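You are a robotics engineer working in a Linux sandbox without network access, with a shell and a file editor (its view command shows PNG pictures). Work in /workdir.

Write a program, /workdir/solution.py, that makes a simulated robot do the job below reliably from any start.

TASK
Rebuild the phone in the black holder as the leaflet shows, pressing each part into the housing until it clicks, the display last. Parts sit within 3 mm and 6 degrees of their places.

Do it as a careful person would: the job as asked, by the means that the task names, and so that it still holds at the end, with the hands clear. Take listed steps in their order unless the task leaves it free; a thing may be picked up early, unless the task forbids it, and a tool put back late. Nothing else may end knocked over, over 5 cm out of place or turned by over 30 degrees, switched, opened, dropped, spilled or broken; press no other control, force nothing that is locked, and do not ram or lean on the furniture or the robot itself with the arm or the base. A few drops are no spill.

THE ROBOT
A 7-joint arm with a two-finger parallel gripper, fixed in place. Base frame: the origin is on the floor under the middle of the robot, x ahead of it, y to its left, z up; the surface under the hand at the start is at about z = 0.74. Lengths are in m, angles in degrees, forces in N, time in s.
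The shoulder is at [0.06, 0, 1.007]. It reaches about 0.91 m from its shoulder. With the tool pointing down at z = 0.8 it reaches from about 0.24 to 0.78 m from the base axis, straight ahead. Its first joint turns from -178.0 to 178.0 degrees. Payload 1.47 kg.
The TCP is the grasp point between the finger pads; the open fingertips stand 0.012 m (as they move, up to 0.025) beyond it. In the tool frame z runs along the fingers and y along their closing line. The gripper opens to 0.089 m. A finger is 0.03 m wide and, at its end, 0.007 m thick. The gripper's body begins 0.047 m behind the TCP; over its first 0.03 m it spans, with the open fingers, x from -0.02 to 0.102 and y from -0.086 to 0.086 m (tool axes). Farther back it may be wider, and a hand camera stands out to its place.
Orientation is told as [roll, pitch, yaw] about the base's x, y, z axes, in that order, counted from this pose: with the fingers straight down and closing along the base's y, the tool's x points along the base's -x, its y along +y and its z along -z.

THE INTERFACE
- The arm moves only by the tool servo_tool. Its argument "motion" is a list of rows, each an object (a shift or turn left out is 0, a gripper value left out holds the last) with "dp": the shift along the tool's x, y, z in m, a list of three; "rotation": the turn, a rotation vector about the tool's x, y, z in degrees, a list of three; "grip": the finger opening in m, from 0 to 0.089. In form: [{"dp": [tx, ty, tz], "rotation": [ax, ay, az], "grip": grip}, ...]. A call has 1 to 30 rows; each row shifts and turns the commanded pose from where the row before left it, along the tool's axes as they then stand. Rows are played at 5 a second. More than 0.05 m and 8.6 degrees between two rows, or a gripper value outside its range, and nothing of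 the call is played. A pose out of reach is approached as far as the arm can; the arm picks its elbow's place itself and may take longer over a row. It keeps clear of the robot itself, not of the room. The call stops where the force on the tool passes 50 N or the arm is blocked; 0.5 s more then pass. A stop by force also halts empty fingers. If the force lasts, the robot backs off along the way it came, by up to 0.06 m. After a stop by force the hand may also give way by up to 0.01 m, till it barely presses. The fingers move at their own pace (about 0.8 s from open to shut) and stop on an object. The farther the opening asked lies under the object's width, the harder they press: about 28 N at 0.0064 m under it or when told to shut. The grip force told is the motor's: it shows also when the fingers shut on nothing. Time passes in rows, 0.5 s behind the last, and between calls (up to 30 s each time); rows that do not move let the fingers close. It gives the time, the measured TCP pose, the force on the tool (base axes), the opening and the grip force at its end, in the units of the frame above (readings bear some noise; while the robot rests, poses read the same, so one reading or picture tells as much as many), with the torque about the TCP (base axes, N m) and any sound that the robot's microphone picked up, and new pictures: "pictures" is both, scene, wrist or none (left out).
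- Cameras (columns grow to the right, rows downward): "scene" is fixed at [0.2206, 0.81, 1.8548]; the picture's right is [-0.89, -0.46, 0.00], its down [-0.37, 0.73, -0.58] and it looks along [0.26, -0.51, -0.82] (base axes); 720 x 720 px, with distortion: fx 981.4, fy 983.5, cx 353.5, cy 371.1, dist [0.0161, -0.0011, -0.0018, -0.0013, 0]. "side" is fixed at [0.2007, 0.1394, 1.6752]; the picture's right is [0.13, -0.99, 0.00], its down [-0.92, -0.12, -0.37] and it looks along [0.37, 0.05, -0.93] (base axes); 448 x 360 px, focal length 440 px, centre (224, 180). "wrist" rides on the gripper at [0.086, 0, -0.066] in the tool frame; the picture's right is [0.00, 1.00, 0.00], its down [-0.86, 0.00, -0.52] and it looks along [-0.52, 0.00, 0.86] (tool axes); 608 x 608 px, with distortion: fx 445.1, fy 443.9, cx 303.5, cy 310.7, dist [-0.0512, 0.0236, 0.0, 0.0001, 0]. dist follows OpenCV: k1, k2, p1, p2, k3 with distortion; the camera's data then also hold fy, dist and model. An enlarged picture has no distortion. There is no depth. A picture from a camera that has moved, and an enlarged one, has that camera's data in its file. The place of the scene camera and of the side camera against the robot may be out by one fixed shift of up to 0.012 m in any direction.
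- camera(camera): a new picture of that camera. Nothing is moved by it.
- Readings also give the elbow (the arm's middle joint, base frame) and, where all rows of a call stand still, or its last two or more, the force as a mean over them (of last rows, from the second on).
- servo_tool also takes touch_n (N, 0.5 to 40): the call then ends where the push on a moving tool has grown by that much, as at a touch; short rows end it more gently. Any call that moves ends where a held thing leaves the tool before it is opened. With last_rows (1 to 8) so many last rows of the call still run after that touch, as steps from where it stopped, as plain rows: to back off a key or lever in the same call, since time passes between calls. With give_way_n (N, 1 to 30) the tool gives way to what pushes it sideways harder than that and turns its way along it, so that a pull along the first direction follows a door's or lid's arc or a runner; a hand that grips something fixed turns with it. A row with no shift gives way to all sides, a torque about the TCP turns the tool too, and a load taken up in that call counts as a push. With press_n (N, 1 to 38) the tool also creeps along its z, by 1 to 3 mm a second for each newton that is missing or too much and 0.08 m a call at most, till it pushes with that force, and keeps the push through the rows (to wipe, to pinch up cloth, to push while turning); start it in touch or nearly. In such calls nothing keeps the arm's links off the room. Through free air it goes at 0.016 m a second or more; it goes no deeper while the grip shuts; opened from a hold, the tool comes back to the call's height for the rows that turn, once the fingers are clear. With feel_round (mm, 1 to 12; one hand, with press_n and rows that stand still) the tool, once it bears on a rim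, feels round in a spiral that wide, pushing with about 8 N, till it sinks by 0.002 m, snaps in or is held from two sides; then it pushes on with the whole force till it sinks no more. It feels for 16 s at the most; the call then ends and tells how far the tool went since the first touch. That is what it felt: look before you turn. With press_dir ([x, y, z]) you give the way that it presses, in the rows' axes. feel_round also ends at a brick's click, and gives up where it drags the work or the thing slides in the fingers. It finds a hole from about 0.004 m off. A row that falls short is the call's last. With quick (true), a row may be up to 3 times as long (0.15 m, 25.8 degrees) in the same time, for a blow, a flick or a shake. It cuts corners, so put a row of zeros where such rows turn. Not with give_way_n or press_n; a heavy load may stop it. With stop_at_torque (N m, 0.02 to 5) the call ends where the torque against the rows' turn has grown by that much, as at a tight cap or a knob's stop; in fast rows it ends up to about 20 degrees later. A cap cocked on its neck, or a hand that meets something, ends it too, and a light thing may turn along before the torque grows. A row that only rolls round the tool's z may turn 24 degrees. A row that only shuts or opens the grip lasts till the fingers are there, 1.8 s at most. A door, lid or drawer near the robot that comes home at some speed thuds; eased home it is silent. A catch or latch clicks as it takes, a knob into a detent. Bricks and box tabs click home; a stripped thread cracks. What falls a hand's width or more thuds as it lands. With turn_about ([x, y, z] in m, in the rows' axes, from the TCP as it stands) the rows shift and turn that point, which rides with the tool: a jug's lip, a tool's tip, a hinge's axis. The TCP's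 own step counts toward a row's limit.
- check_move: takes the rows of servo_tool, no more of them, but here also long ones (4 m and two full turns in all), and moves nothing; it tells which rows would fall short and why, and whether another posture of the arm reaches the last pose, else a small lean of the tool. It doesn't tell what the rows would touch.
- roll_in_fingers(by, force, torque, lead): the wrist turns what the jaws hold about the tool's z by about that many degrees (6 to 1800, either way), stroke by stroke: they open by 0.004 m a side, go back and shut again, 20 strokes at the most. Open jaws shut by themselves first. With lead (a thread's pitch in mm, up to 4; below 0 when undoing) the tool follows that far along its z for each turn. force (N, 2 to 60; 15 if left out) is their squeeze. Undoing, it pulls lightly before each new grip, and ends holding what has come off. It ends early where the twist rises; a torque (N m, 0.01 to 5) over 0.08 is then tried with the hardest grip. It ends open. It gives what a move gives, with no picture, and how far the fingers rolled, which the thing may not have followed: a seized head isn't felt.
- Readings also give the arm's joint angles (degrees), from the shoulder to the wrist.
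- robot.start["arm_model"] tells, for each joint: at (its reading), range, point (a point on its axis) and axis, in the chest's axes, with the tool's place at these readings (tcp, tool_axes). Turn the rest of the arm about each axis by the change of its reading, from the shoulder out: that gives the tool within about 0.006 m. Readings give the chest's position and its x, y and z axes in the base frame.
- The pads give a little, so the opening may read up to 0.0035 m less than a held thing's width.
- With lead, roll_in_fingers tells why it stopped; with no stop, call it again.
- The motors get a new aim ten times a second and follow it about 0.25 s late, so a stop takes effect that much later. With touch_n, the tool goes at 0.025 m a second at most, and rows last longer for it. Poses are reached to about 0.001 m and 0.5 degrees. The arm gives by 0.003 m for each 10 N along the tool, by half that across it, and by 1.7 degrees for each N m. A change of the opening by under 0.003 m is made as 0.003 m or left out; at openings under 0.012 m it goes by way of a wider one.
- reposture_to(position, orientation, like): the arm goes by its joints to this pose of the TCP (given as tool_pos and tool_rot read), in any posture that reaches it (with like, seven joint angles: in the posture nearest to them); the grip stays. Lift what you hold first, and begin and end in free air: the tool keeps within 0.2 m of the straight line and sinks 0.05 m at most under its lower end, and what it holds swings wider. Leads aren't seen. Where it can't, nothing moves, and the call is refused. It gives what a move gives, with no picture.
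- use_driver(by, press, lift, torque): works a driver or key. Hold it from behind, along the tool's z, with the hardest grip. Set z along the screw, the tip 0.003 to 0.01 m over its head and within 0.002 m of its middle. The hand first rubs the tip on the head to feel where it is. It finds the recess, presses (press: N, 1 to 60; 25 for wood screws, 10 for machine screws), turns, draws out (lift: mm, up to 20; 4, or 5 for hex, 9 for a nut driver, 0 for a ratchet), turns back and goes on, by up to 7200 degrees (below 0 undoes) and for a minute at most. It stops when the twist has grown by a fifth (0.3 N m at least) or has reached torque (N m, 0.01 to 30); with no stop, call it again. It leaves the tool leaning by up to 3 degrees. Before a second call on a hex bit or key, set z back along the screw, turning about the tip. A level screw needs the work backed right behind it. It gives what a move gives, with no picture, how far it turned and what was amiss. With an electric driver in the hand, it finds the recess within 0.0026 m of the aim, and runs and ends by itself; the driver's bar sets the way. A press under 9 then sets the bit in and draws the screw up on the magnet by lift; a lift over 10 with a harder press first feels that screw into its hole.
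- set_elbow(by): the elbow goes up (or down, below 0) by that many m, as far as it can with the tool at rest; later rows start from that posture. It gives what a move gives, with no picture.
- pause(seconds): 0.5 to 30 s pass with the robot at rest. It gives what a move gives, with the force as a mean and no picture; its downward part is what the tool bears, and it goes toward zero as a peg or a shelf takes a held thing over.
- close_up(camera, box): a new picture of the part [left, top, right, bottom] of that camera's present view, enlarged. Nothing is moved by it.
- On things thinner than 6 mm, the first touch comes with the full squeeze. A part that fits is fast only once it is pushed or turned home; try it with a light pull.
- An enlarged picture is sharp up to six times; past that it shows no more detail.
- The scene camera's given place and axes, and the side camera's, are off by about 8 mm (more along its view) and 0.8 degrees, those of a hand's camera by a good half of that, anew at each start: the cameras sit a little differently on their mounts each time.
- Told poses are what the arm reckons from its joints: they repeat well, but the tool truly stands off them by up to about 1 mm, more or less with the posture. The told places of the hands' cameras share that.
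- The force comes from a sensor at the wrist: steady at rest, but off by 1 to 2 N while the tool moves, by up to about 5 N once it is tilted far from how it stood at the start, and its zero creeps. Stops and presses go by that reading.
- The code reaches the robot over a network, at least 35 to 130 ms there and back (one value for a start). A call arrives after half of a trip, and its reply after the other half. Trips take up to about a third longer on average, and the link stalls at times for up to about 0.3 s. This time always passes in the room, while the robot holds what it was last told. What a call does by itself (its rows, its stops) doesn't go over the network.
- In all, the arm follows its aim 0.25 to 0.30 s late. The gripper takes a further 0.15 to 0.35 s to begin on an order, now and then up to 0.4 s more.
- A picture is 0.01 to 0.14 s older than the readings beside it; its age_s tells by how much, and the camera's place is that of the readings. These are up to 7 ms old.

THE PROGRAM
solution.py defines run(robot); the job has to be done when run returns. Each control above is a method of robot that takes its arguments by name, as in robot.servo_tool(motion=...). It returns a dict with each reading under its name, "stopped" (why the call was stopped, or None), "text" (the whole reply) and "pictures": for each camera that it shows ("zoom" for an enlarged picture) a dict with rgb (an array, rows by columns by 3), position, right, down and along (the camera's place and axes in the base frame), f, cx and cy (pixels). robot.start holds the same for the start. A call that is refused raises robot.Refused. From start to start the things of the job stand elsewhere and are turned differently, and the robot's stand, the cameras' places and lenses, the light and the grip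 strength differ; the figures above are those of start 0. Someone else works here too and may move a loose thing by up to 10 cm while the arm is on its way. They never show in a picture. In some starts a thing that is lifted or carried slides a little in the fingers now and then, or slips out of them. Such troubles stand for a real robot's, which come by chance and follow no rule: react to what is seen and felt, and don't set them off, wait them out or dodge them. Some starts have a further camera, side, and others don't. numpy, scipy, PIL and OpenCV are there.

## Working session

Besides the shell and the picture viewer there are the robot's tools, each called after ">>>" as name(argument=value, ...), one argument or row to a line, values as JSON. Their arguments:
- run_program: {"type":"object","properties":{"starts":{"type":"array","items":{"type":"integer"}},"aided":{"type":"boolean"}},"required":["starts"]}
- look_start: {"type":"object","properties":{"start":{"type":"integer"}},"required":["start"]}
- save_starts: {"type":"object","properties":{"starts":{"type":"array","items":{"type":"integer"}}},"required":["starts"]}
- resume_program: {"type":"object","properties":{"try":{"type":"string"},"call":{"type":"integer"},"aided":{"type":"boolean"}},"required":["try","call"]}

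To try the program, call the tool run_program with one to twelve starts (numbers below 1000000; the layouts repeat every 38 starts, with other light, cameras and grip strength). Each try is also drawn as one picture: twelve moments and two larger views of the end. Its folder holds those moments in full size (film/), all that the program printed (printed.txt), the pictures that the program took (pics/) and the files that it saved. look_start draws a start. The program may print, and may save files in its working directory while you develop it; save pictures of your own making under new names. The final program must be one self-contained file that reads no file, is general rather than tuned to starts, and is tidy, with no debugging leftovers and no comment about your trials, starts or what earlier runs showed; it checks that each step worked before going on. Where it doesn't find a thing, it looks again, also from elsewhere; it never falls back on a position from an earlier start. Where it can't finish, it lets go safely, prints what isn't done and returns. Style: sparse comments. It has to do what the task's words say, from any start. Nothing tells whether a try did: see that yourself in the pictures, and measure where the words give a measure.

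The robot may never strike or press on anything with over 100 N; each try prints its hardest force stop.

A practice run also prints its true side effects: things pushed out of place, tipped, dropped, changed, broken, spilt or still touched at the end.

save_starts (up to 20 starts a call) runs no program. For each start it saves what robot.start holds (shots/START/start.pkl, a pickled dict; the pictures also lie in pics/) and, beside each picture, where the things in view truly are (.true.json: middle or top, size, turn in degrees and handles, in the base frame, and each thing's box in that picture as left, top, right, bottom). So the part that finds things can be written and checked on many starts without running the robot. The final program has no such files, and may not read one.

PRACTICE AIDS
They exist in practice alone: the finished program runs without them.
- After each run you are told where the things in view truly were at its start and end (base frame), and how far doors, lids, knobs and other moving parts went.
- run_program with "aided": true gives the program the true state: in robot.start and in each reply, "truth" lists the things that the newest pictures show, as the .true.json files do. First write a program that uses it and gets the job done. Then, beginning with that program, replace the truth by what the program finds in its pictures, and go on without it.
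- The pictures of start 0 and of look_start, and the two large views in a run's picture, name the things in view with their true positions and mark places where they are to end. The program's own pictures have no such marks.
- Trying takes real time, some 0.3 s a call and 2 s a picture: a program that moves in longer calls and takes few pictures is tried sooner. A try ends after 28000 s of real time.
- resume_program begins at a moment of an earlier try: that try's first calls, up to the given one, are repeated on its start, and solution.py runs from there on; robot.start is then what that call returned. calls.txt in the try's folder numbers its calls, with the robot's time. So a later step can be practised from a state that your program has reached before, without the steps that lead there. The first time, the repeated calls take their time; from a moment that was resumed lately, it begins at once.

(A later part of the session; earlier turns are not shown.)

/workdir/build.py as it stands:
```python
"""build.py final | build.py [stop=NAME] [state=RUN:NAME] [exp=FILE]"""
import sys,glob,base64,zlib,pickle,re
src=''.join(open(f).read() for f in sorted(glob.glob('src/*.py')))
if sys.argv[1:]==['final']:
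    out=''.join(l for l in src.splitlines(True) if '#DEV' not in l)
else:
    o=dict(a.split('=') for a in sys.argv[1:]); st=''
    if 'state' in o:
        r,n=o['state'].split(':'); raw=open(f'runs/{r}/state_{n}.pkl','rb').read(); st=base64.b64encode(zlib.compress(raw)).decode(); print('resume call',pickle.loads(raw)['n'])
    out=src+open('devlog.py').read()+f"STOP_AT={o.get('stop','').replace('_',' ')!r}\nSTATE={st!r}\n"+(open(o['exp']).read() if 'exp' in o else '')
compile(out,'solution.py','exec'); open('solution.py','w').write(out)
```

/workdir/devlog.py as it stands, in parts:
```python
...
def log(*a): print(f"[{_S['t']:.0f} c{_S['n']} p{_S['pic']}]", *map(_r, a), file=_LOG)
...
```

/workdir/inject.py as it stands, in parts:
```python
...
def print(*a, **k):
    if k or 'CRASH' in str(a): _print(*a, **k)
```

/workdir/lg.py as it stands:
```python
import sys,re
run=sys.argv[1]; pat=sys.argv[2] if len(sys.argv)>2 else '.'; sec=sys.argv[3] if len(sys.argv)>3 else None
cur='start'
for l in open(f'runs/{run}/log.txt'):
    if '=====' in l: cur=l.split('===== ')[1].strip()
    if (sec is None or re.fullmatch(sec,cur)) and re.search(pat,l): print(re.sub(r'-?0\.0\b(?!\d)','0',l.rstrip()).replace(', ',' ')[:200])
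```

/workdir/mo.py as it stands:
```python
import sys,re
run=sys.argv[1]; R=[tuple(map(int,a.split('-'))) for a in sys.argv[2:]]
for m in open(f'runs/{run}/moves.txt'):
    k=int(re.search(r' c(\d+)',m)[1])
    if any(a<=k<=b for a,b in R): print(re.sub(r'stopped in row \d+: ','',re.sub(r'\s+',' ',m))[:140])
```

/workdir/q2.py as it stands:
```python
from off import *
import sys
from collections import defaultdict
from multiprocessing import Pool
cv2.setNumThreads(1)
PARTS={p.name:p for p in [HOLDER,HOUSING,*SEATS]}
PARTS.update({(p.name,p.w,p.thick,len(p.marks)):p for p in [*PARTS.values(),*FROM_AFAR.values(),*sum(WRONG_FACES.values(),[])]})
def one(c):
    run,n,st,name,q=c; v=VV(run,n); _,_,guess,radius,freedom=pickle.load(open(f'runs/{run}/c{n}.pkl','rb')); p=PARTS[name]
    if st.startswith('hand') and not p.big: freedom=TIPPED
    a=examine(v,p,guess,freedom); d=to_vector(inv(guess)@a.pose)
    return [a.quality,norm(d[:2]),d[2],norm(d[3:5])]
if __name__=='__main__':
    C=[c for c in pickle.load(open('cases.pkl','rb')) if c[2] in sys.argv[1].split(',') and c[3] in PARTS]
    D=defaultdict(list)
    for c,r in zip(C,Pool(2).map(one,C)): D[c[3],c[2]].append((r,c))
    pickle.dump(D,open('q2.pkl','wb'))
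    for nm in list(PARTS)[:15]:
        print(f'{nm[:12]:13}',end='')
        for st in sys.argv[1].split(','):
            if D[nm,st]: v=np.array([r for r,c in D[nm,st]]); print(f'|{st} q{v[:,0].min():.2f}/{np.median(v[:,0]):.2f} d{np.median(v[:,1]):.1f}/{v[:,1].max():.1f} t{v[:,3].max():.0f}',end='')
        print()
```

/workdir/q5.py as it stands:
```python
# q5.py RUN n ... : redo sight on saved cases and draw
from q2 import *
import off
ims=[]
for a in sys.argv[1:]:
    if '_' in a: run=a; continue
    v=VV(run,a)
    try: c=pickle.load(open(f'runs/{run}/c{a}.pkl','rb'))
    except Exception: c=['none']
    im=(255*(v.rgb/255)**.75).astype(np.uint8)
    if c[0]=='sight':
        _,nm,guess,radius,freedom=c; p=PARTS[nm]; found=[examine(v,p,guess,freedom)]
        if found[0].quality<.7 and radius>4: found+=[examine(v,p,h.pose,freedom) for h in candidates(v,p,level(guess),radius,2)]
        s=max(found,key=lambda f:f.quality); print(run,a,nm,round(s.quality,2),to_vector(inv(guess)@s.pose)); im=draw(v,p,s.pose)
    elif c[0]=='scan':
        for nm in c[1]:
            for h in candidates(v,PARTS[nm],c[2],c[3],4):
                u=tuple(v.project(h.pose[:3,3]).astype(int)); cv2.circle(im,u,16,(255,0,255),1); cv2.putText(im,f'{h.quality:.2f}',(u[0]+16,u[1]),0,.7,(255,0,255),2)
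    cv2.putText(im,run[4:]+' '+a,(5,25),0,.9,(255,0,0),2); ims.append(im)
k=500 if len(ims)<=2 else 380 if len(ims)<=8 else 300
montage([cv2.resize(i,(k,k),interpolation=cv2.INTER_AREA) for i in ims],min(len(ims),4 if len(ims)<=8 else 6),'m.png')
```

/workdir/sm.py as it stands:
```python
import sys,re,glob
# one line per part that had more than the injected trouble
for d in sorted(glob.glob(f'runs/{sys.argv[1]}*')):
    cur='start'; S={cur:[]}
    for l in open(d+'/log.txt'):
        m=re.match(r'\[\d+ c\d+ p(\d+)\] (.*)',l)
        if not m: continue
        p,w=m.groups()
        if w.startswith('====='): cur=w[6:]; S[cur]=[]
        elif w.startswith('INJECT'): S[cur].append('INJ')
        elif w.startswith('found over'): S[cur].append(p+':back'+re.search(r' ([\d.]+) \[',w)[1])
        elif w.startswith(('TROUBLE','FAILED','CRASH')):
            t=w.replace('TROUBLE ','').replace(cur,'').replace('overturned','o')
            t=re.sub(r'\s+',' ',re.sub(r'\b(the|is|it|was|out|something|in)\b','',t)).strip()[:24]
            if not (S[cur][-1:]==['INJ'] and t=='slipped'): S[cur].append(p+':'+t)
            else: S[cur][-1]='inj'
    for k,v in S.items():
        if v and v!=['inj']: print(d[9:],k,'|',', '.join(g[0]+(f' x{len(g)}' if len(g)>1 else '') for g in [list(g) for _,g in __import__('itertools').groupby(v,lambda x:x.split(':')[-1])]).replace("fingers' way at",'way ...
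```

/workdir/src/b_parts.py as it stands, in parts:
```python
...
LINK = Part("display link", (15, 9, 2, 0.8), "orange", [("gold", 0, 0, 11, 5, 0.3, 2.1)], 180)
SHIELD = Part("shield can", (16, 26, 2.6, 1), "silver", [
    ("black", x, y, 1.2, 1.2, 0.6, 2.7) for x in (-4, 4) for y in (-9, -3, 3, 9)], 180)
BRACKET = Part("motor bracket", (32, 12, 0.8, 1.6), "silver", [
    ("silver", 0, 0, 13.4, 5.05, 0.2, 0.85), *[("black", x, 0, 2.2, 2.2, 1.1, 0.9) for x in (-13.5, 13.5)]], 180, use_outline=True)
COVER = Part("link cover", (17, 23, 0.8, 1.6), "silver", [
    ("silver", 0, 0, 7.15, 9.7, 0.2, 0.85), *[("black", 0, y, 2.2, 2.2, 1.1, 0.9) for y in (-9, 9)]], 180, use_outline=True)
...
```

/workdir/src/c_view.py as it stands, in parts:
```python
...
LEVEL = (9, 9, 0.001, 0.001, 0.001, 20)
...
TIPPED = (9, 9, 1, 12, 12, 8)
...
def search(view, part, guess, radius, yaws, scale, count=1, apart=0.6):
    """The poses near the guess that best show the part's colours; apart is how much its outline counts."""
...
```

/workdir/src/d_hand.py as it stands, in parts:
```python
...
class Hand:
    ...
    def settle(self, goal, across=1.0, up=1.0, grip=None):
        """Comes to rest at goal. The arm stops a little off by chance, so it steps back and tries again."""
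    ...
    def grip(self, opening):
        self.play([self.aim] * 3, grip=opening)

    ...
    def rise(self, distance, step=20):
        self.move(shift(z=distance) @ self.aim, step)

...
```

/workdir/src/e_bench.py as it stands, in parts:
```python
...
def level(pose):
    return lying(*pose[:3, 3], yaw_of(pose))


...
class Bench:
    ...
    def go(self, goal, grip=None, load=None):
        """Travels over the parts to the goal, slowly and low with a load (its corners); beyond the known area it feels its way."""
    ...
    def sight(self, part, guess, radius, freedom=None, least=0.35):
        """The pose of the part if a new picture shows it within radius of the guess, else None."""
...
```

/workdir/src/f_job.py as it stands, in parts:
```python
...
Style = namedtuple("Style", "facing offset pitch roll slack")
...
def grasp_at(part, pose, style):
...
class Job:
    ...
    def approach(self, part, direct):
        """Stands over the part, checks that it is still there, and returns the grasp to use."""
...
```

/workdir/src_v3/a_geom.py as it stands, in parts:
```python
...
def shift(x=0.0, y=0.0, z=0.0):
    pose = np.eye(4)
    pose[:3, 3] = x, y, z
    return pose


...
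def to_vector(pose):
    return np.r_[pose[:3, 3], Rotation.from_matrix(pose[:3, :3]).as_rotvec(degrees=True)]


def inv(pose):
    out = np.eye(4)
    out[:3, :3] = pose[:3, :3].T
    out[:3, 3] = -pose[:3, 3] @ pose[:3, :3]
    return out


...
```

```bash
cd /workdir && python q5.py 039_start12 88 89 90 91 039_start18 122 123 124 125; python mo.py 039_start12 337-345;  python mo.py 039_start18 550-554; python lg.py 039_start18 . "link cover" | sed -n 21,60p | cut -c1-170
```

```text
039_start12 88 ('vibration motor', 11, 4.2, 1) 0.98 [ 0.08 -0.1   0.15  1.4  -1.4  -0.  ]
039_start12 89 ('vibration motor', 11, 4.2, 1) 0.44 [ 9.03 -2.06 -0.   -0.    0.   -0.  ]
039_start12 90 ('vibration motor', 11, 4.2, 1) 1.0 [ 1.51 -2.92  3.13 -0.    0.   -0.  ]
039_start12 91 ('vibration motor', 11, 4.2, 1) 1.0 [-0.07  0.71 -0.   -0.   -0.    0.  ]
039_start18 122 ('link cover', 17, 0.8, 3) 0.96 [-0.31  0.08 -0.06 -8.63  0.66 -0.13]
039_start18 123 ('link cover', 17, 0.8, 3) 0.4 [ 4.28  0.87 -0.   -0.    0.   -1.54]
039_start18 124 ('link cover', 17, 0.8, 3) 0.82 [ 0.53  1.52  6.24  0.   -0.   -4.09]
039_start18 125 ('link cover', 17, 0.8, 3) 0.81 [-0.12  0.15  0.    0.   -0.    1.61]
[441.8 c338] [659. 15.4 785.4] tip 759.54 tw 89 F [ 2.5 -0.6 -0.3] g 10.9 6.2 [-20 40 24 96 -12 47 -83] the force on the tool changed by as 
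[443.4 c339] [658.2 15.8 784.9] tip 759.1 tw 89 F [ 1.16 -0.82 -0.27] g 15.2 0.1 [-20 40 24 96 -13 48 -83] 
[444.6 c340] [658. 16. 797.3] tip 771.52 tw 89 F [-0.5 -0.1 -0.8] g 15.2 0.0 [-20 39 24 96 -12 49 -83] 
[446.0 c342] [659.3 12.9 795.2] tip 771.56 tw 89 F [-0.17 -0.01 -0.61] g 0.0 20.3 [-16 38 21 95 -17 49 -78] 
[447.2 c343] [659.3 12.7 795.2] tip 771.56 tw 89 F [-0.31 0.08 -0.41] g 0.0 19.7 [-16 38 21 95 -17 49 -78] 
[448.9 c344] [659.7 12.8 791.7] tip 768.06 tw 89 F [-0.3 -0.1 0.1] g 0.0 20.5 [-16 39 21 95 -17 49 -78] the force on the tool changed by as 
[450.1 c345] [659.4 13.4 803.4] tip 779.72 tw 89 F [-0.33 -0.03 -0.48] g 0.0 20.4 [-16 38 21 94 -17 51 -78] 
[751.8 c551] [691.2 122.9 786.1] tip 761.62 tw 78 F [-1.4 0.7 0.4] g 22.8 7.7 [ -2 47 17 81 -15 54 -70] the force on the tool changed by as 
[753.2 c552] [690.7 122.9 785.9] tip 761.5 tw 78 F [-1.99 0.44 0.03] g 26.5 0.0 [ -2 47 17 81 -15 55 -70] 
[754.5 c553] [691.8 122.9 798.6] tip 774.22 tw 78 F [-0.5 0.6 -0.2] g 26.9 0.1 [ -2 46 18 81 -15 56 -70] 
[772 c567 p125] sight link cover [[0.81 [-0.12 0.15 0 0 0 1.6]]]
[776 c569 p125] depth 0.47 -1.43 [-1.3 0.8 0.9]
[776 c569 p125] TROUBLE something is in the fingers' way at the link cover
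[778 c571 p125] plan link cover [8.47 [0 0 0 1 10]] [692.42 122.16 767.47 0 0 -92.78]
[787 c575 p126] sight link cover [[0.88 [-0.49 0.56 1.68 0 0 4.77]]]
[787 c575 p126] plan link cover [8.28 [0 0 0 1 10]] [693.0 122.62 769.15 0 0 -88.01]
[790 c578 p127] sight link cover [[0.87 [-0.28 -0.03 -0.12 3.6 0.39 -2.7]]]
[796 c582 p127] depth 4.41 2.4 [-0.57 0.43 -0.09]
[799 c584 p127] TROUBLE the link cover slipped out
[801 c587 p128] sight link cover [[0.94 [-0.17 -0.55 0 0 0 0]]]
[807 c590 p128] felt 0.87
[807 c590 p128] push [0.27 -0.19 0 0.15 0.08 0.1] [-0.6 0.6 -0.1] True
```

View /workdir/m.png

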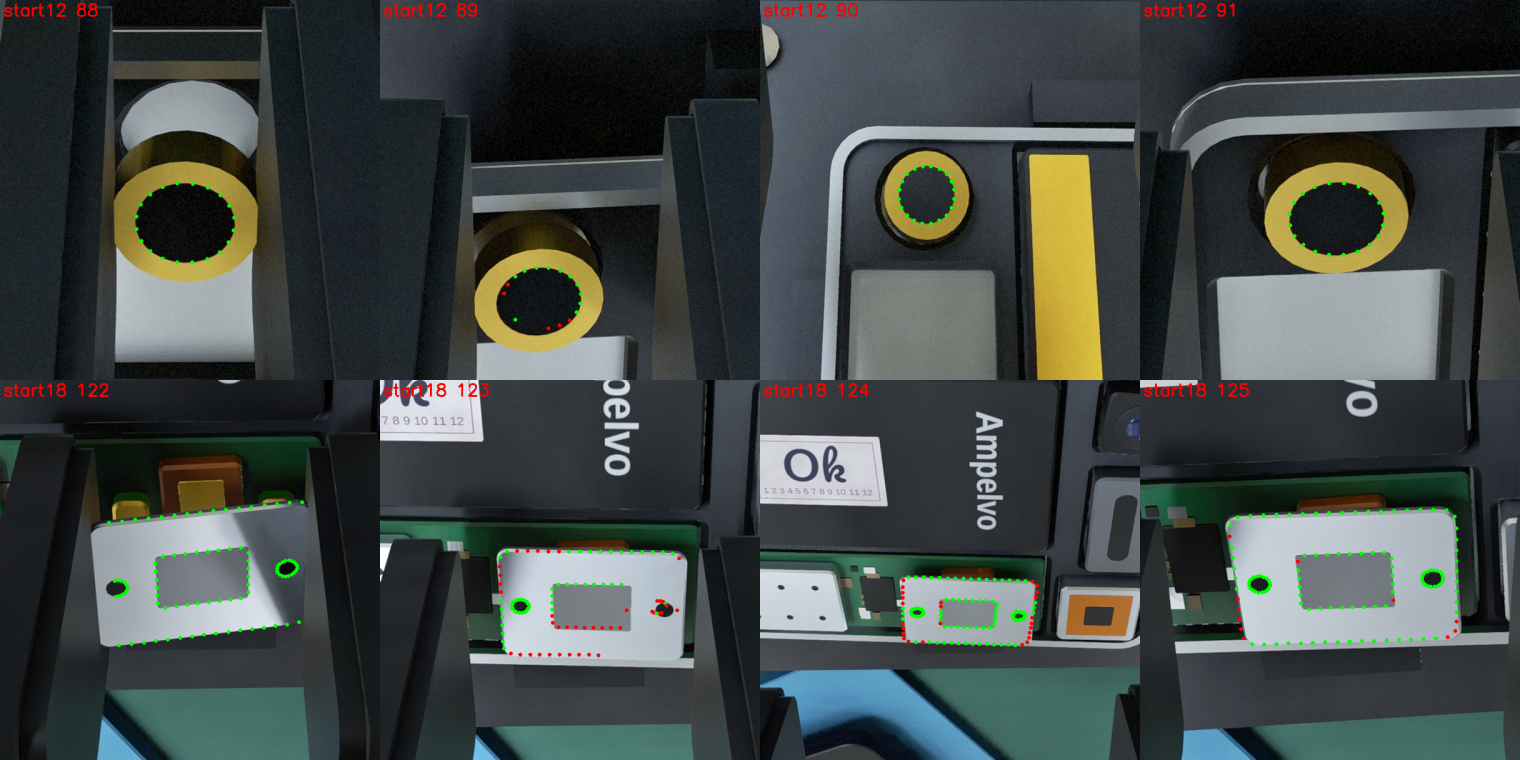

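```bash
cd /workdir && cat > x4.py <<'E'

def experiment(job):
    global DEPTH
    h, b = job.hand, job.bench
    rng = np.random.default_rng(1)
    for part in (LINK, COVER, SHIELD, BRACKET):
        DEPTH = 4.3; job.failed = []
        g0 = job.approach(part, True); home = pose = b.places[part]; first = True
        try:
            for pitch, offset, n in ((0, 0, 18), (42, 3.5 * (part is LINK), 12))[:2 if part is not BRACKET else 1]:
                style = Style(g0.style.facing, offset, pitch, 1, 10)
                g = grasp_at(part, pose, style); b.go(shift(z=25) @ g.tool, grip=g.opening)
                for i in range(n):
                    DEPTH = (4.3, 3.6, 2.9)[i * 3 // n]; staged = i % 2; drop = rng.choice([0.3, 1.6, 3.0]); slack = rng.choice([1.5, 4])
                    h.settle(shift(z=10.5) @ grasp_at(part, pose, style).tool, grip=g.opening); h.grip(g.opening)
                    pose = b.sight(part, level(pose), 4, LEVEL)
                    if first: home = pose; first = False
                    log('X landed', to_vector(inv(home) @ pose))
                    g = grasp_at(part, level(pose), style)
                    h.settle(shift(z=4) @ g.tool, 0.7, 2); h.settle(g.tool, 0.6, 0.35)
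                    d = to_vector(inv(g.tool) @ h.pose); depth = DEPTH - h.pose[2, 3] + g.tool[2, 3]
                    if staged: h.grip(g.width + 1)
                    o1 = h.opening
                    h.grip(g.width - 3); hold = inv(level(pose)) @ h.pose; o2 = h.opening
                    h.rise(8, 6)
                    guess = h.pose @ inv(hold); p = b.sight(part, guess, 4, TIPPED, 0.45)
                    if h.opening < g.width - 2.5 or h.squeeze < 1:
                        log('X slipped', part, pitch, depth, staged); continue
                    job.held, job.width, job.hold = part, g.width, hold
                    if p is not None: hold = inv(shift(*(p - guess)[:3] @ [0, 0, part.thick / 2, 1] * [1, 1, 0]) @ guess) @ h.pose
                    h.settle(shift(z=drop) @ home @ hold, 0.5, 0.4)
                    at = to_vector(inv(home) @ h.pose @ inv(hold))
                    h.grip(g.width + slack); o3, sq = h.opening, h.squeeze
                    if sq > 0.6: h.grip(g.width + 5)
                    job.held = None
                    log('X trial', part, pitch, depth, staged, d[1], None if p is None else to_vector(inv(guess) @ p), at, slack, [o1, o2, o3, sq]); pose = home
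                    h.rise(6, 6)
        except Exception as e:
            log('X lost', part, repr(e)); job.held = None; h.rise(30)
E
python build.py state=032_start8:display_link exp=x4.py
```

```text
resume call 389
```

>>> resume_program(
  try="032_start8",
  call=389,
)

```text
start 8: the program ran to its end; ended at 2254 s after 1475 calls; force stops 0; side effects: none; picture: runs/040_start8/film.png
truly, at the start (base frame, m): phone housing middle [0.636, 0.363, 0.755], turned -93.0 degrees; main board middle [0.654, 0.517, 0.754], turned -93.0 degrees; flat battery middle [0.77, 0.13, 0.742], turned 139.0 degrees; main camera middle [0.653, 0.034, 0.754], turned -86.0 degrees; earpiece middle [0.583, 0.036, 0.754], turned -96.0 degrees; selfie camera middle [0.651, -0.021, 0.754], turned -97.0 degrees; loudspeaker middle [0.5, 0.118, 0.754], turned -87.0 degrees; charging module middle [0.498, 0.048, 0.754], turned -98.0 degrees; vibration motor middle [0.581, -0.019, 0.754], turned -92.0 degrees; shield can middle [0.51, 0.364, 0.753], turned -91.0 degrees; display link middle [0.515, 0.419, 0.753], turned -100.0 degrees; link cover middle [0.52, 0.473, 0.752], turned -92.0 degrees; motor bracket middle [0.525, 0.533, 0.752], turned -99.0 degrees; display panel middle [0.625, 0.117, 0.752], turned -94.0 degrees
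truly, at the end (base frame, m): phone housing middle [0.66, 0.24, 0.757], turned -90.0 degrees; main board middle [0.662, 0.223, 0.758], turned -90.0 degrees; flat battery middle [0.662, 0.252, 0.758], turned -89.0 degrees; main camera middle [0.713, 0.221, 0.758], turned 90.0 degrees; earpiece middle [0.715, 0.241, 0.758], turned -90.0 degrees; selfie camera middle [0.715, 0.261, 0.758], turned 89.0 degrees; loudspeaker middle [0.608, 0.223, 0.758], turned -90.0 degrees; charging module middle [0.608, 0.244, 0.758], turned -90.0 degrees; vibration motor middle [0.608, 0.261, 0.758], turned -2.0 degrees; shield can middle [0.51, 0.364, 0.753], turned -91.0 degrees; display link middle [0.515, 0.42, 0.753], turned -101.0 degrees; link cover middle [0.52, 0.474, 0.752], turned -92.0 degrees; motor bracket middle [0.525, 0.534, 0.752], turned -99.0 degrees; display panel middle [0.625, 0.117, 0.752], turned -94.0 degrees; large parts board middle [0.598, 0.442, 0.746], turned -95.0 degrees; phone clip middle [0.566, 0.688, 0.788], turned -90.0 degrees
```

```bash
cd /workdir && cat > t8.py <<'E'
import sys,re,ast
L=[l.split('] ',1)[1].strip() for l in open(f'runs/{sys.argv[1]}/log.txt') if '] X ' in l]
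for i,l in enumerate(L):
    if l.startswith('X trial'):
        m=re.match(r'X trial (\D+) (\d+) (\S+) (\d) (\S+) (None|\[.*?\]) (\[.*?\]) (\S+) (\[.*\])',l); nm,pitch,depth,st,dy,inh,at,sl,o=m.groups()
        inh=ast.literal_eval(inh) or [99]*6; at=ast.literal_eval(at); ld=ast.literal_eval(L[i+1][9:]) if i+1<len(L) and 'landed' in L[i+1] else [99]*6
        print(f'{nm[-5:]} p{pitch} d{float(depth):.1f} s{st} dy{float(dy):4.1f} roll{inh[3]:5.1f}{inh[4]:5.1f} dz{inh[2]:4.1f}|h{at[2]:4.1f} sl{sl} {ast.literal_eval(o)[2]}|{ld[0]-at[0]:4.1f} {ld[1]-at[1]:4.1f} yaw{ld[5]-at[5]:5.1f}')
    elif 'landed' not in l: print(l[:100])
E
python t8.py 040_start8
```

```text
 link p0 d4.4 s0 dy-0.0 roll  3.6 -0.3 dz-0.0|h 1.6 sl4.0 13.2|-1.0  0.0 yaw -0.1
 link p0 d4.1 s1 dy-0.2 roll -4.6 -0.1 dz 0.0|h 3.0 sl4.0 13.2|-0.4  0.3 yaw -0.5
 link p0 d4.3 s0 dy-0.1 roll  4.5 -0.1 dz-0.1|h 0.6 sl1.5 10.0|-0.2 -0.2 yaw -0.1
 link p0 d4.5 s1 dy-0.0 roll  1.4  2.0 dz 0.1|h 3.2 sl4.0 12.8|-0.8  0.0 yaw -0.8
 link p0 d4.3 s0 dy 0.1 roll  3.8 -0.4 dz 0.0|h 0.3 sl1.5 10.0|-0.8  0.3 yaw  0.1
 link p0 d4.5 s1 dy-0.3 roll -4.3 -0.5 dz-0.1|h 2.7 sl1.5 16.0|-0.7 -0.6 yaw -0.1
 link p0 d3.3 s0 dy-0.3 roll  2.4  1.6 dz 0.1|h 0.4 sl4.0 13.2|-1.3  0.0 yaw  0.8
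 link p0 d3.4 s1 dy 0.4 roll -1.3 -0.6 dz-0.0|h 0.4 sl1.5 10.0|-0.5 -0.3 yaw  0.2
 link p0 d3.7 s0 dy 0.2 roll  3.1 -0.4 dz-0.0|h 1.9 sl4.0 13.2|-0.2  0.5 yaw  0.7
 link p0 d3.7 s1 dy 0.4 roll -1.9 -0.2 dz 0.0|h 0.2 sl1.5 10.4| 0.1  0.1 yaw -0.0
 link p0 d3.8 s0 dy 0.1 roll  0.3  0.0 dz-0.1|h 2.7 sl4.0 13.2|-0.4 -0.1 yaw  0.0
 link p0 d3.9 s1 dy 0.2 roll  0.2  0.0 dz-0.1|h 3.2 sl4.0 13.2|-0.4  0.0 yaw -1.0
 link p0 d3.2 s0 dy 0.3 roll  3.2 -0.5 dz 0.1|h 3.3 sl1.5 10.0|-0.8  0.0 yaw -0.2
 link p0 d2.9 s1 dy 0.4 roll -0.3  0.1 dz 0.0|h 1.8 sl4.0 13.2|-0.8 -0.2 yaw  0.6
 link p0 d2.9 s0 dy 0.3 roll  2.9 -0.6 dz 0.1|h 0.4 sl1.5 10.0|-1.2  0.1 yaw -0.4
 link p0 d3.1 s1 dy 0.2 roll -2.4 -0.4 dz 0.1|h 0.5 sl1.5 10.4|-1.0 -0.3 yaw -0.1
 link p0 d3.0 s0 dy-0.1 roll -3.8 -0.2 dz 0.0|h 3.0 sl1.5 10.0|-0.9  0.4 yaw -0.6
 link p0 d2.6 s1 dy 0.2 roll  0.1 -0.0 dz-0.1|h 1.5 sl1.5 10.4|-0.6 -0.0 yaw -0.2
 link p42 d4.4 s0 dy 0.2 roll -1.0 -4.6 dz 0.2|h 3.2 sl1.5 10.0|-0.5 -0.2 yaw  2.2
 link p42 d4.2 s1 dy-0.2 roll  0.7 -3.2 dz 0.1|h 1.5 sl1.5 10.4|-0.3  0.1 yaw -0.8
 link p42 d4.5 s0 dy-0.3 roll -0.7 -3.0 dz 0.0|h 0.1 sl4.0 13.2|-0.1 -0.2 yaw -0.3
 link p42 d4.4 s1 dy 0.2 roll -1.1 -2.3 dz 0.1|h-0.0 sl1.5 10.4| 0.0  0.0 yaw -0.5
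 link p42 d3.5 s0 dy 0.2 roll -1.2 -4.1 dz 0.2|h 1.6 sl1.5 10.4|-0.3 -0.4 yaw -0.3
 link p42 d3.5 s1 dy-0.1 roll -0.7 -2.9 dz 0.1|h 0.0 sl4.0 13.6|-0.4  0.3 yaw -0.3
 link p42 d3.4 s0 dy 0.3 roll -1.1 -3.2 dz 0.1|h 2.8 sl4.0 12.4|-0.7 -0.0 yaw -0.2
 link p42 d3.7 s1 dy 0.3 roll -0.2 -2.4 dz 0.1|h 0.0 sl4.0 13.2|-0.4 -0.5 yaw  1.9
 link p42 d2.8 s0 dy 0.1 roll -1.2 -4.7 dz 0.2|h 0.4 sl4.0 13.2|-0.9 -0.0 yaw  0.3
 link p42 d2.7 s1 dy 0.2 roll -1.7 -3.0 dz 0.1|h 3.0 sl1.5 10.4|-0.6  0.1 yaw  0.5
 link p42 d2.7 s0 dy-0.5 roll -0.9 -2.7 dz 0.0|h 3.2 sl1.5 10.8|-1.0 -0.5 yaw -0.0
 link p42 d2.7 s1 dy-0.0 roll -0.3 -2.8 dz 0.2|h 0.2 sl4.0 12.4| 0.5  0.2 yaw -0.1
cover p0 d4.0 s0 dy-0.2 roll -4.6  0.6 dz 0.6|h 1.9 sl4.0 27.2|-0.6  0.1 yaw -1.4
cover p0 d4.4 s1 dy 0.5 roll  0.1 -0.2 dz-0.1|h-0.0 sl1.5 24.4|-0.4  0.1 yaw  0.6
cover p0 d4.1 s0 dy-0.1 roll  0.0 -0.2 dz 0.2|h 1.7 sl4.0 27.2|-0.1  0.2 yaw -0.1
cover p0 d4.4 s1 dy 0.1 roll -0.6 -0.3 dz 0.2|h 1.3 sl4.0 27.2|-0.2 -0.1 yaw  0.4
cover p0 d4.5 s0 dy-0.1 roll -0.5 -0.3 dz 0.5|h 1.5 sl4.0 27.2|-0.2  0.5 yaw  0.1
cover p0 d4.5 s1 dy 0.4 roll  2.6 -0.7 dz 0.5|h 3.1 sl4.0 27.2| 0.0 -0.3 yaw -0.2
cover p0 d3.4 s0 dy 0.1 roll  0.7 -0.5 dz 0.5|h 1.6 sl1.5 24.0|-0.8  0.2 yaw  0.0
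cover p0 d3.4 s1 dy 0.3 roll  1.0 -0.3 dz 0.3|h 2.7 sl4.0 27.2|-0.2  0.4 yaw -0.8
cover p0 d3.5 s0 dy-0.2 roll  0.0 -0.2 dz 0.1|h 3.0 sl1.5 24.4| 0.3  0.3 yaw -0.7
cover p0 d3.5 s1 dy 0.1 roll -0.8 -0.4 dz 0.5|h 1.8 sl1.5 24.0|-0.4 -0.2 yaw  0.1
cover p0 d3.5 s0 dy-0.1 roll -0.6 -0.6 dz 0.6|h 1.7 sl4.0 27.2|-0.1 -0.4 yaw -0.2
cover p0 d3.4 s1 dy 0.2 roll  0.8 -0.3 dz 0.3|h 3.3 sl4.0 27.2| 0.2  0.0 yaw  2.2
cover p0 d2.9 s0 dy 0.1 roll -0.4 -0.4 dz 0.5|h 0.4 sl4.0 26.4|-0.4 -0.3 yaw -0.1
cover p0 d2.8 s1 dy-0.3 roll -0.4 -0.3 dz 0.4|h 3.0 sl1.5 24.4|-0.1  0.1 yaw -0.0
cover p0 d2.9 s0 dy 0.1 roll  0.1 -2.4 dz 0.4|h 1.7 sl4.0 26.4| 0.1  0.2 yaw -1.0
cover p0 d3.2 s1 dy-0.5 roll -0.0 -0.3 dz 0.1|h 1.3 sl4.0 26.4| 0.5 -0.2 yaw  0.0
cover p0 d2.7 s0 dy-0.2 roll -1.5 -0.5 dz 0.9|h 3.0 sl4.0 27.2|-0.3  0.1 yaw -0.5
cover p0 d3.2 s1 dy-0.0 roll -1.1 -0.2 dz 0.4|h 3.2 sl4.0 27.2|-0.1 -0.1 yaw -1.6
cover p42 d4.3 s0 dy 0.2 roll -0.4 -2.4 dz 0.8|h 0.5 sl1.5 24.4|-0.4 -0.1 yaw -0.0
cover p42 d4.4 s1 dy-0.2 roll  0.6 -0.5 dz 0.3|h 1.5 sl4.0 26.4| 0.1  0.4 yaw  0.7
cover p42 d4.4 s0 dy 0.2 roll -0.0 -0.7 dz 0.4|h 0.5 sl4.0 26.4| 0.3  0.2 yaw -0.1
cover p42 d4.1 s1 dy 0.1 roll -0.1 -0.3 dz 0.2|h 3.1 sl4.0 26.4| 0.0  0.0 yaw  0.1
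cover p42 d3.8 s0 dy-0.1 roll  0.7 -1.4 dz 0.6|h 2.7 sl1.5 24.4|-0.0 -0.2 yaw -0.1
cover p42 d3.5 s1 dy-0.4 roll  0.5 -1.5 dz 0.6|h 1.2 sl4.0 26.4|-0.2  0.3 yaw -0.1
cover p42 d3.6 s0 dy 0.2 roll  2.9 -2.7 dz 0.5|h 1.6 sl1.5 24.4|-0.1  0.2 yaw  0.1
cover p42 d3.8 s1 dy 0.5 roll -0.6 -0.7 dz 0.4|h 1.4 sl1.5 24.8| 0.0 -0.3 yaw -0.1
cover p42 d3.0 s0 dy 0.1 roll  1.8 -4.3 dz 0.3|h 0.2 sl4.0 27.2| 0.0  0.1 yaw  1.2
cover p42 d2.9 s1 dy-0.5 roll -0.7 -0.6 dz 0.3|h 2.6 sl4.0 26.4|-0.1  0.4 yaw -0.2
cover p42 d3.2 s0 dy 0.3 roll  0.1 -2.8 dz 0.8|h 3.1 sl4.0 26.4| 0.1  0.2 yaw -0.2
cover p42 d3.0 s1 dy 0.1 roll  0.6 -1.1 dz 0.5|h 0.6 sl1.5 24.8|-0.3  0.1 yaw -0.1
d can p0 d4.5 s0 dy 0.3 roll -0.1 -2.4 dz 0.5|h 1.3 sl1.5 17.2| 0.2  0.2 yaw -0.1
d can p0 d4.4 s1 dy-0.5 roll  0.4 -0.1 dz 0.1|h 2.9 sl1.5 17.6|-0.1 -0.4 yaw  0.6
d can p0 d4.4 s0 dy-0.3 roll  0.7  2.5 dz 0.5|h 2.9 sl4.0 20.4| 0.2  0.3 yaw -0.9
d can p0 d4.0 s1 dy-0.0 roll  0.1  0.2 dz-0.1|h 0.0 sl4.0 20.4|-0.5  0.1 yaw  0.0
d can p0 d4.1 s0 dy-0.3 roll  0.0  2.7 dz 0.6|h 1.5 sl4.0 20.4| 0.1  0.7 yaw -0.3
d can p0 d4.1 s1 dy-0.0 roll -0.1  0.2 dz 0.1|h 3.4 sl1.5 17.6|-1.5 -0.5 yaw  0.9
d can p0 d3.5 s0 dy-0.0 roll -0.9 -1.8 dz 0.7|h 1.9 sl1.5 17.2| 0.0  0.5 yaw -1.3
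d can p0 d3.4 s1 dy 0.0 roll  0.2  0.6 dz 0.2|h 3.1 sl4.0 19.6|-0.2  0.1 yaw -0.7
d can p0 d3.4 s0 dy 0.2 roll -0.3 -2.0 dz 0.6|h 2.8 sl4.0 20.4|-0.0  0.8 yaw  0.1
d can p0 d3.8 s1 dy 0.5 roll  0.3 -0.1 dz 0.1|h 3.1 sl4.0 19.6|-0.2  0.2 yaw -0.1
d can p0 d3.8 s0 dy-0.5 roll  0.6 14.2 dz 0.9|h 3.0 sl1.5 17.2|-0.4  1.1 yaw -1.2
d can p0 d3.3 s1 dy-0.2 roll -0.2 -2.4 dz 0.3|h 0.4 sl1.5 17.6|-0.1  0.5 yaw -0.4
d can p0 d2.8 s0 dy 0.3 roll -1.1  1.8 dz 0.3|h 1.3 sl4.0 19.6|-0.2  0.3 yaw  0.9
d can p0 d3.0 s1 dy-0.3 roll  0.0 -1.3 dz-0.0|h 3.0 sl1.5 17.6| 0.0  0.3 yaw  0.6
d can p0 d2.6 s0 dy 0.3 roll -0.2 -2.5 dz 0.5|h 1.7 sl4.0 19.6|-0.1  0.7 yaw -0.3
d can p0 d2.7 s1 dy-0.2 roll -0.0 -0.0 dz-0.0|h 3.0 sl1.5 17.6|-0.2  0.2 yaw  0.6
d can p0 d3.1 s0 dy-0.4 roll -0.3 -4.6 dz 0.7|h 2.0 sl4.0 20.4|-0.2  0.9 yaw  0.2
d can p0 d2.7 s1 dy-0.1 roll  0.3  0.7 dz-0.0|h 1.2 sl4.0 19.6|-0.1  0.2 yaw -0.1
d can p42 d4.4 s0 dy 0.0 roll -0.5 -1.4 dz 0.5|h 3.1 sl4.0 20.4|-0.4 -0.2 yaw -0.1
d can p42 d4.4 s1 dy-0.4 roll -0.4 -0.6 dz 0.3|h 1.9 sl4.0 20.4| 0.2  0.3 yaw -0.2
d can p42 d4.4 s0 dy-0.2 roll -1.0  0.2 dz 0.9|h 0.5 sl4.0 20.4| 0.0  0.3 yaw -0.5
d can p42 d4.2 s1 dy 0.4 roll -0.3  0.6 dz 0.3|h-0.1 sl1.5 17.6|-0.3  0.2 yaw -0.2
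d can p42 d3.8 s0 dy 0.1 roll -0.5 -1.3 dz 0.5|h 3.1 sl4.0 20.4|-0.1  0.6 yaw -0.6
d can p42 d3.6 s1 dy 0.2 roll  0.3  1.4 dz 0.1|h 3.1 sl1.5 17.6|-0.1  0.0 yaw  0.3
d can p42 d3.8 s0 dy 0.4 roll -0.7  4.2 dz 0.7|h 3.4 sl4.0 20.4| 0.7  0.2 yaw -0.1
d can p42 d3.6 s1 dy-0.3 roll -0.1  1.3 dz 0.2|h 0.5 sl1.5 17.6|-0.0  0.5 yaw  0.0
d can p42 d2.9 s0 dy-0.1 roll -0.7  8.6 dz 1.0|h 3.1 sl4.0 20.4|-1.0 -0.1 yaw  0.4
d can p42 d3.1 s1 dy-0.2 roll -0.2 -3.6 dz 0.0|h 1.9 sl1.5 17.6|-0.2 -0.4 yaw -0.1
d can p42 d2.9 s0 dy-0.1 roll -0.4  1.5 dz 0.2|h 0.2 sl1.5 17.6|-0.4 -0.3 yaw -0.1
d can p42 d3.2 s1 dy 0.0 roll  0.2 -1.0 dz-0.1|h 2.7 sl1.5 18.4|-0.4  0.3 yaw  0.4
acket p0 d4.6 s0 dy 0.2 roll  0.1 -0.3 dz 0.1|h 0.1 sl4.0 36.0|-0.4  0.9 yaw  0.1
acket p0 d4.1 s1 dy 0.2 roll  0.7  1.6 dz 0.1|h 3.1 sl1.5 33.6| 0.1 -0.1 yaw -0.1
acket p0 d4.2 s0 dy 0.2 roll  6.4  0.7 dz 0.0|h 2.0 sl1.5 33.6| 0.4  0.9 yaw  0.6
acket p0 d4.0 s1 dy-0.1 roll -0.5  0.1 dz 0.2|h 1.4 sl1.5 34.0|-0.5  0.1 yaw  0.7
acket p0 d4.4 s0 dy-0.1 roll -0.1  0.2 dz 0.2|h 1.7 sl1.5 34.0|-0.3  1.4 yaw  0.0
acket p0 d4.2 s1 dy 0.2 roll  0.6  1.6 dz 0.1|h 1.4 sl1.5 33.2|-0.1 -0.1 yaw -0.1
acket p0 d3.5 s0 dy-0.2 roll -0.2  0.2 dz 0.1|h 1.6 sl1.5 33.2| 0.2  2.0 yaw  0.0
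acket p0 d3.4 s1 dy-0.1 roll -1.1  0.5 dz 0.2|h 1.7 sl4.0 36.4|-0.1 -0.5 yaw  0.1
acket p0 d3.8 s0 dy-0.1 roll -0.4  3.1 dz 0.1|h 3.2 sl1.5 33.2|-0.4  1.4 yaw  1.3
acket p0 d3.5 s1 dy 0.1 roll  0.8  1.2 dz 0.1|h 0.2 sl4.0 36.4|-0.2  0.1 yaw -0.1
acket p0 d3.7 s0 dy-0.1 roll -0.1  0.3 dz 0.1|h 1.5 sl4.0 36.0| 0.2  1.4 yaw -0.5
acket p0 d3.8 s1 dy 0.0 roll  1.0  0.4 dz-0.2|h 0.1 sl1.5 33.2|-0.0  0.2 yaw -0.0
acket p0 d2.8 s0 dy 0.3 roll  0.0  3.9 dz 0.0|h 3.0 sl4.0 36.0|-0.4  1.3 yaw -0.2
acket p0 d2.8 s1 dy-0.3 roll  0.2 -0.5 dz 0.2|h 0.1 sl4.0 36.4|-0.4  1.1 yaw -0.2
acket p0 d3.1 s0 dy-0.3 roll -0.1  0.4 dz 0.1|h 0.1 sl4.0 36.0| 0.1  0.8 yaw -0.0
acket p0 d2.8 s1 dy-0.1 roll -0.9  1.5 dz 0.5|h 0.2 sl1.5 32.8|-0.3  0.4 yaw  0.4
acket p0 d3.0 s0 dy-0.2 roll -0.4  1.9 dz 0.1|h 3.2 sl4.0 36.0|-0.1  1.5 yaw  0.9
acket p0 d2.9 s1 dy 0.5 roll -1.4  0.4 dz 0.3|h 2.7 sl1.5 33.6|99.1 99.5 yaw 98.8
```

```bash
cd /workdir && ls runs | cut -c1-3 | uniq -c | tr '\n' ' '; for r in 032 039; do python sm.py $r | cut -c1-150; done; cat > t9.py <<'E'
import sys,re,glob,ast
for d in sorted(glob.glob('runs/039*')):
    inh=False; out=[]
    for l in open(d+'/log.txt'):
        w=l.split('] ',1)[1]
        if w.startswith('depth'): inh=True;k=0
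        if w.startswith(('put','TROUBLE','plan')): inh=False
        if inh and w.startswith('sight'):
            m=re.search(r'sight (.*?) (\[.*)',w); q,v=max(ast.literal_eval(m[2])); k+=1
            if k<3 and (max(map(abs,v[:3]))>1.3 or max(map(abs,v[3:]))>6): out.append(f'{m[1][-7:]}#{k} {[round(x,1) for x in v]}')
    print(d[9:],'; '.join(out).replace(', ',' '))
E
python t9.py
```

```text
      1 003       1 004       1 005       1 006       2 007       1 008       1 009       1 010       1 011       1 012       1 013       1 014       1 015      12 016       2 017       3 018       1 019       1 020       1 021       8 022      12 023       1 024       4 025       1 026       4 027       2 028       1 029       1 030       4 031      12 032       1 033       1 034       1 035       1 036       1 037       1 038      12 039       1 040 start1 housing | 31:slipped, 32:misplaced
start1 loudspeaker | 95:slipped, 105:back20, 106:o gone, 117:back18, 119:o slipped, 133:back20, 134:o gone, 142:back20, 143:o gone, 157:back4.6
start14 battery | 45:gone
start2 survey | 26:battery gone
start29 vibration motor | 78:misplaced, 105:back11, 106:o gone, 110:slipped
start35 display | 127:slipped
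start4 battery | 49:misplaced
start4 selfie camera | 69:misplaced, 78:back10, 79:o gone, 88:back10, 90:o slipped, 99:back10, 101:o slipped, 149:back10, 150:o gone, 158:back4.6, 159
start5 shield can | 103:misplaced
start7 survey | 28:battery slipped
start7 vibration motor | 78:gone
start12 vibration motor | 89:misplaced, 91:way, 93:slipped, 94:misplaced, 95:had to be pushed into op x7, 102:gone, 105:had to be pushed into op x8
start15 housing | 40:slipped
start16 motor bracket | 110:slipped, 114:no longer where, 116:slipped, 119:hand did not get where g, 121:slipped, 124:gone x9, 150:hand did not get wh
start17 link cover | 130:misplaced, 132:slipped, 137:misplaced x2, 149:slipped x2, 163:misplaced, 165:way, 170:slipped, 180:misplaced, 181:gone x8
start18 link cover | 123:misplaced, 125:way, 127:slipped
start19 display link | 102:misplaced, 104:slipped, 107:misplaced, 109:way, 110:had to be pushed into op, 111:gone, 115:way, 117:slipped, 120:misplaced
start20 housing | 31:slipped, 34:had to be pushed into op x2, 38:slipped
start21 battery | 45:gone
start6 survey | 33:battery gone
start10 
start12 
start13 k cover#1 [0.4 -0.6 0.6 -6.0 -0.3 1.6]; k cover#2 [-0.1 -0.1 0.3 -7.0 0.4 0.7]
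start15  camera#1 [1.5 0.9 0.1 0.5 -7.3 -2.7];  camera#2 [0.1 0.0 0.1 1.9 -6.9 -1.4];  module#1 [1.9 0.7 0.3 -1.2 -3.5 0.2]; eld can#1 [-0.1 0.4 1.5 -3.4 -0.3 0.1]; k cover#1 [2.2 0.6 0.4 6.4 -1.6 -3.9]; k cover#2 [-0.5 0.2 0.5 7.3 -1.4 -2.9]
start16  camera#1 [1.4 0.6 0.1 -0.4 -4.9 -2.4];  camera#2 [-1.4 -0.3 0.5 0.2 -0.2 -0.9]; n motor#1 [1.1 0.6 0.1 7.9 -0.8 -0.0]; n motor#2 [-0.2 0.3 0.1 7.9 -0.6 0.0]
start17 n motor#1 [1.4 0.9 0.2 8.3 -4.4 0.0]; n motor#2 [0.0 0.2 0.2 8.5 -4.2 0.0]; k cover#1 [1.0 0.8 0.5 8.2 -0.9 -1.5]; k cover#2 [0.1 0.3 0.4 8.3 -0.8 -1.5]; k cover#1 [-0.3 1.5 -0.5 -0.2 1.3 -1.2]
start18 housing#1 [-0.8 0.8 1.4 -0.1 0.8 -0.1]; eld can#1 [-0.7 -1.2 1.8 1.7 0.9 -1.1]; k cover#1 [-0.9 -0.6 2.0 -8.1 0.2 0.3]; k cover#2 [0.4 0.0 0.1 -8.2 0.5 0.2]
start19 n motor#1 [0.2 -1.3 -0.1 -6.0 4.6 0.0]
start20  camera#1 [1.5 0.6 0.1 1.3 -4.3 -0.5];  camera#2 [-1.6 0.2 -0.0 0.6 -1.6 0.1]; eld can#1 [-0.2 -0.4 1.4 -2.1 -1.6 -1.1]
start21 
start6  module#1 [3.7 1.1 0.3 6.4 -0.1 -0.6];  module#2 [-0.7 0.3 0.0 6.5 0.1 -0.5]
start9  camera#1 [1.5 -1.1 0.0 1.7 -3.0 -1.3];  module#1 [1.4 -1.5 0.2 -4.7 2.5 -1.1]
```

```bash
cd /workdir && python q5.py 039_start16 110 111 112 113 114 116 117 119; python mo.py 039_start16 483-487 496-499 537-546 | cut -c1-130; grep -n "passes\|50 N\|stopped in" runs/039_start16/moves.txt | grep -v "changed by" | cut -c1-220 | head
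```

```text
039_start16 110 ('motor bracket', 32, 0.8, 3) 0.99 [-0.22  0.08  0.   -0.   -0.    0.01]
039_start16 112 ('motor bracket', 32, 0.8, 3) 1.0 [-1.4   0.24 -6.6  -0.   -0.    1.47]
039_start16 113 ('motor bracket', 32, 0.8, 3) 0.98 [-1.15 -0.54  0.82  0.   -0.    0.07]
039_start16 114 ('motor bracket', 32, 0.8, 3) 0.35 [-1.12  0.23 -0.    0.    0.   -0.67]
039_start16 116 ('motor bracket', 32, 0.8, 3) 0.97 [-0.01  0.09  0.   -0.   -0.   -0.04]
039_start16 119 ('motor bracket', 32, 0.8, 3) 1.0 [-0.64 -0.14  0.5   0.   -0.    0.12]
[634.1 c483] [550.2 591.8 777. ] tip 749.22 tw 12 F [-0.1 1.6 -0.9] g 22.0 0.0 [ 41 64 16 56 -13 43 -9] 
[635.4 c484] [550.3 591.9 777.4] tip 749.62 tw 12 F [-0.01 1.74 -0.69] g 22.0 0.0 [ 41 64 16 56 -13 43 -9] 
[637.5 c485] [550.2 592. 777.7] tip 749.94 tw 13 F [ 0.01 1.85 -0.49] g 11.5 11.4 [ 41 64 16 56 -13 43 -9] 
[638.8 c486] [550.6 591.1 792.4] tip 764.72 tw 13 F [ 0.3 1.4 -2.4] g 9.2 7.0 [ 41 63 16 57 -13 44 -9] 
[639.8 c487] [549.4 592. 807. ] tip 779.32 tw 12 F [-0.1 2.4 -2.5] g 9.2 6.5 [ 41 61 16 57 -13 46 -9] 
[655.6 c497] [641. 568.3 781.5] tip 753.83 tw -33 F [-1.88 -1.49 3.42] g 6.5 0.0 [ 56 69 -15 56 -29 27 66] the force on the tool p
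[657.0 c498] [640.3 568.2 780.7] tip 752.94 tw -33 F [ 1.9 0.3 -0.3] g 31.1 0.0 [ 56 69 -15 56 -29 27 66] the force on the tool ch
[657.8 c499] [640.1 568.3 786.2] tip 758.47 tw -33 F [ 1.6 0.6 -1.5] g 31.1 0.1 [ 56 68 -15 56 -29 28 65] 
[710.1 c537] [613.9 565.2 772.6] tip 746.04 tw -35 F [ 2.2 0.4 -0.7] g 0.0 22.0 [ 59 64 -16 67 -52 22 90] the force on the tool ch
[711.1 c538] [613.9 564.4 778.1] tip 751.54 tw -35 F [ 2.3 0.5 -1.1] g 0.0 22.5 [ 59 63 -16 67 -52 23 89] 
[714.2 c539] [613. 563.9 808.2] tip 781.64 tw -35 F [ 2.4 0.5 -1. ] g 0.0 22.6 [ 59 59 -15 69 -51 24 87] 
[718.9 c540] [602.6 561.5 807.5] tip 780.97 tw 80 F [ 0.2 0.9 -1. ] g 0.0 22.7 [ 44 78 21 24 -33 67 -69] 
[719.9 c541] [602.5 561.4 824. ] tip 797.49 tw 80 F [ 0.5 0.9 -0.1] g 0.0 22.7 [ 45 78 21 21 -33 69 -70] 
[721.8 c542] [602.6 561.3 823.8] tip 794.47 tw 80 F [ 0.31 0.93 -0.68] g 14.8 0.0 [ 45 78 21 21 -33 69 -70] 
[727.8 c543] [640.3 569.9 813.3] tip 785.85 tw -34 F [ 1.6 0.5 -1.3] g 36.7 0.1 [ 56 65 -14 57 -29 29 64] 
[729.0 c544] [640.2 569.3 800.3] tip 772.85 tw -34 F [ 1.75 0.46 -1.28] g 36.7 0.1 [ 56 66 -15 57 -29 28 65] 
[730.5 c545] [639.9 569.5 799.4] tip 772.12 tw -34 F [ 1.74 0.44 -1.21] g 36.7 0.0 [ 56 66 -15 57 -30 28 66] 
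385:[655.6 c497] [641.  568.3 781.5] tip 753.83 tw -33 F [-1.88 -1.49  3.42] g 6.5 0.0 [ 56  69 -15  56 -29  27  66]  stopped in row 3: the force on the tool passed its limit at 50 N (the 
409:[690.3 c524] [641.5 569.3 787.2] tip 759.47 tw -33 F [ 2.   0.5 -1.2] g 7.9 0.1 [ 56  68 -16  56 -29  27  65]  stopped in row 3: the held thing left the tool; the commanded pose is 
428:[731.8 c547] [640.8 569.7 782.1] tip 754.52 tw -34 F [-1.76 -1.42  2.99] g 5.2 0.0 [ 56  69 -16  55 -29  28  66]  stopped in row 3: the force on the tool passed its limit at 50 N (the 
```

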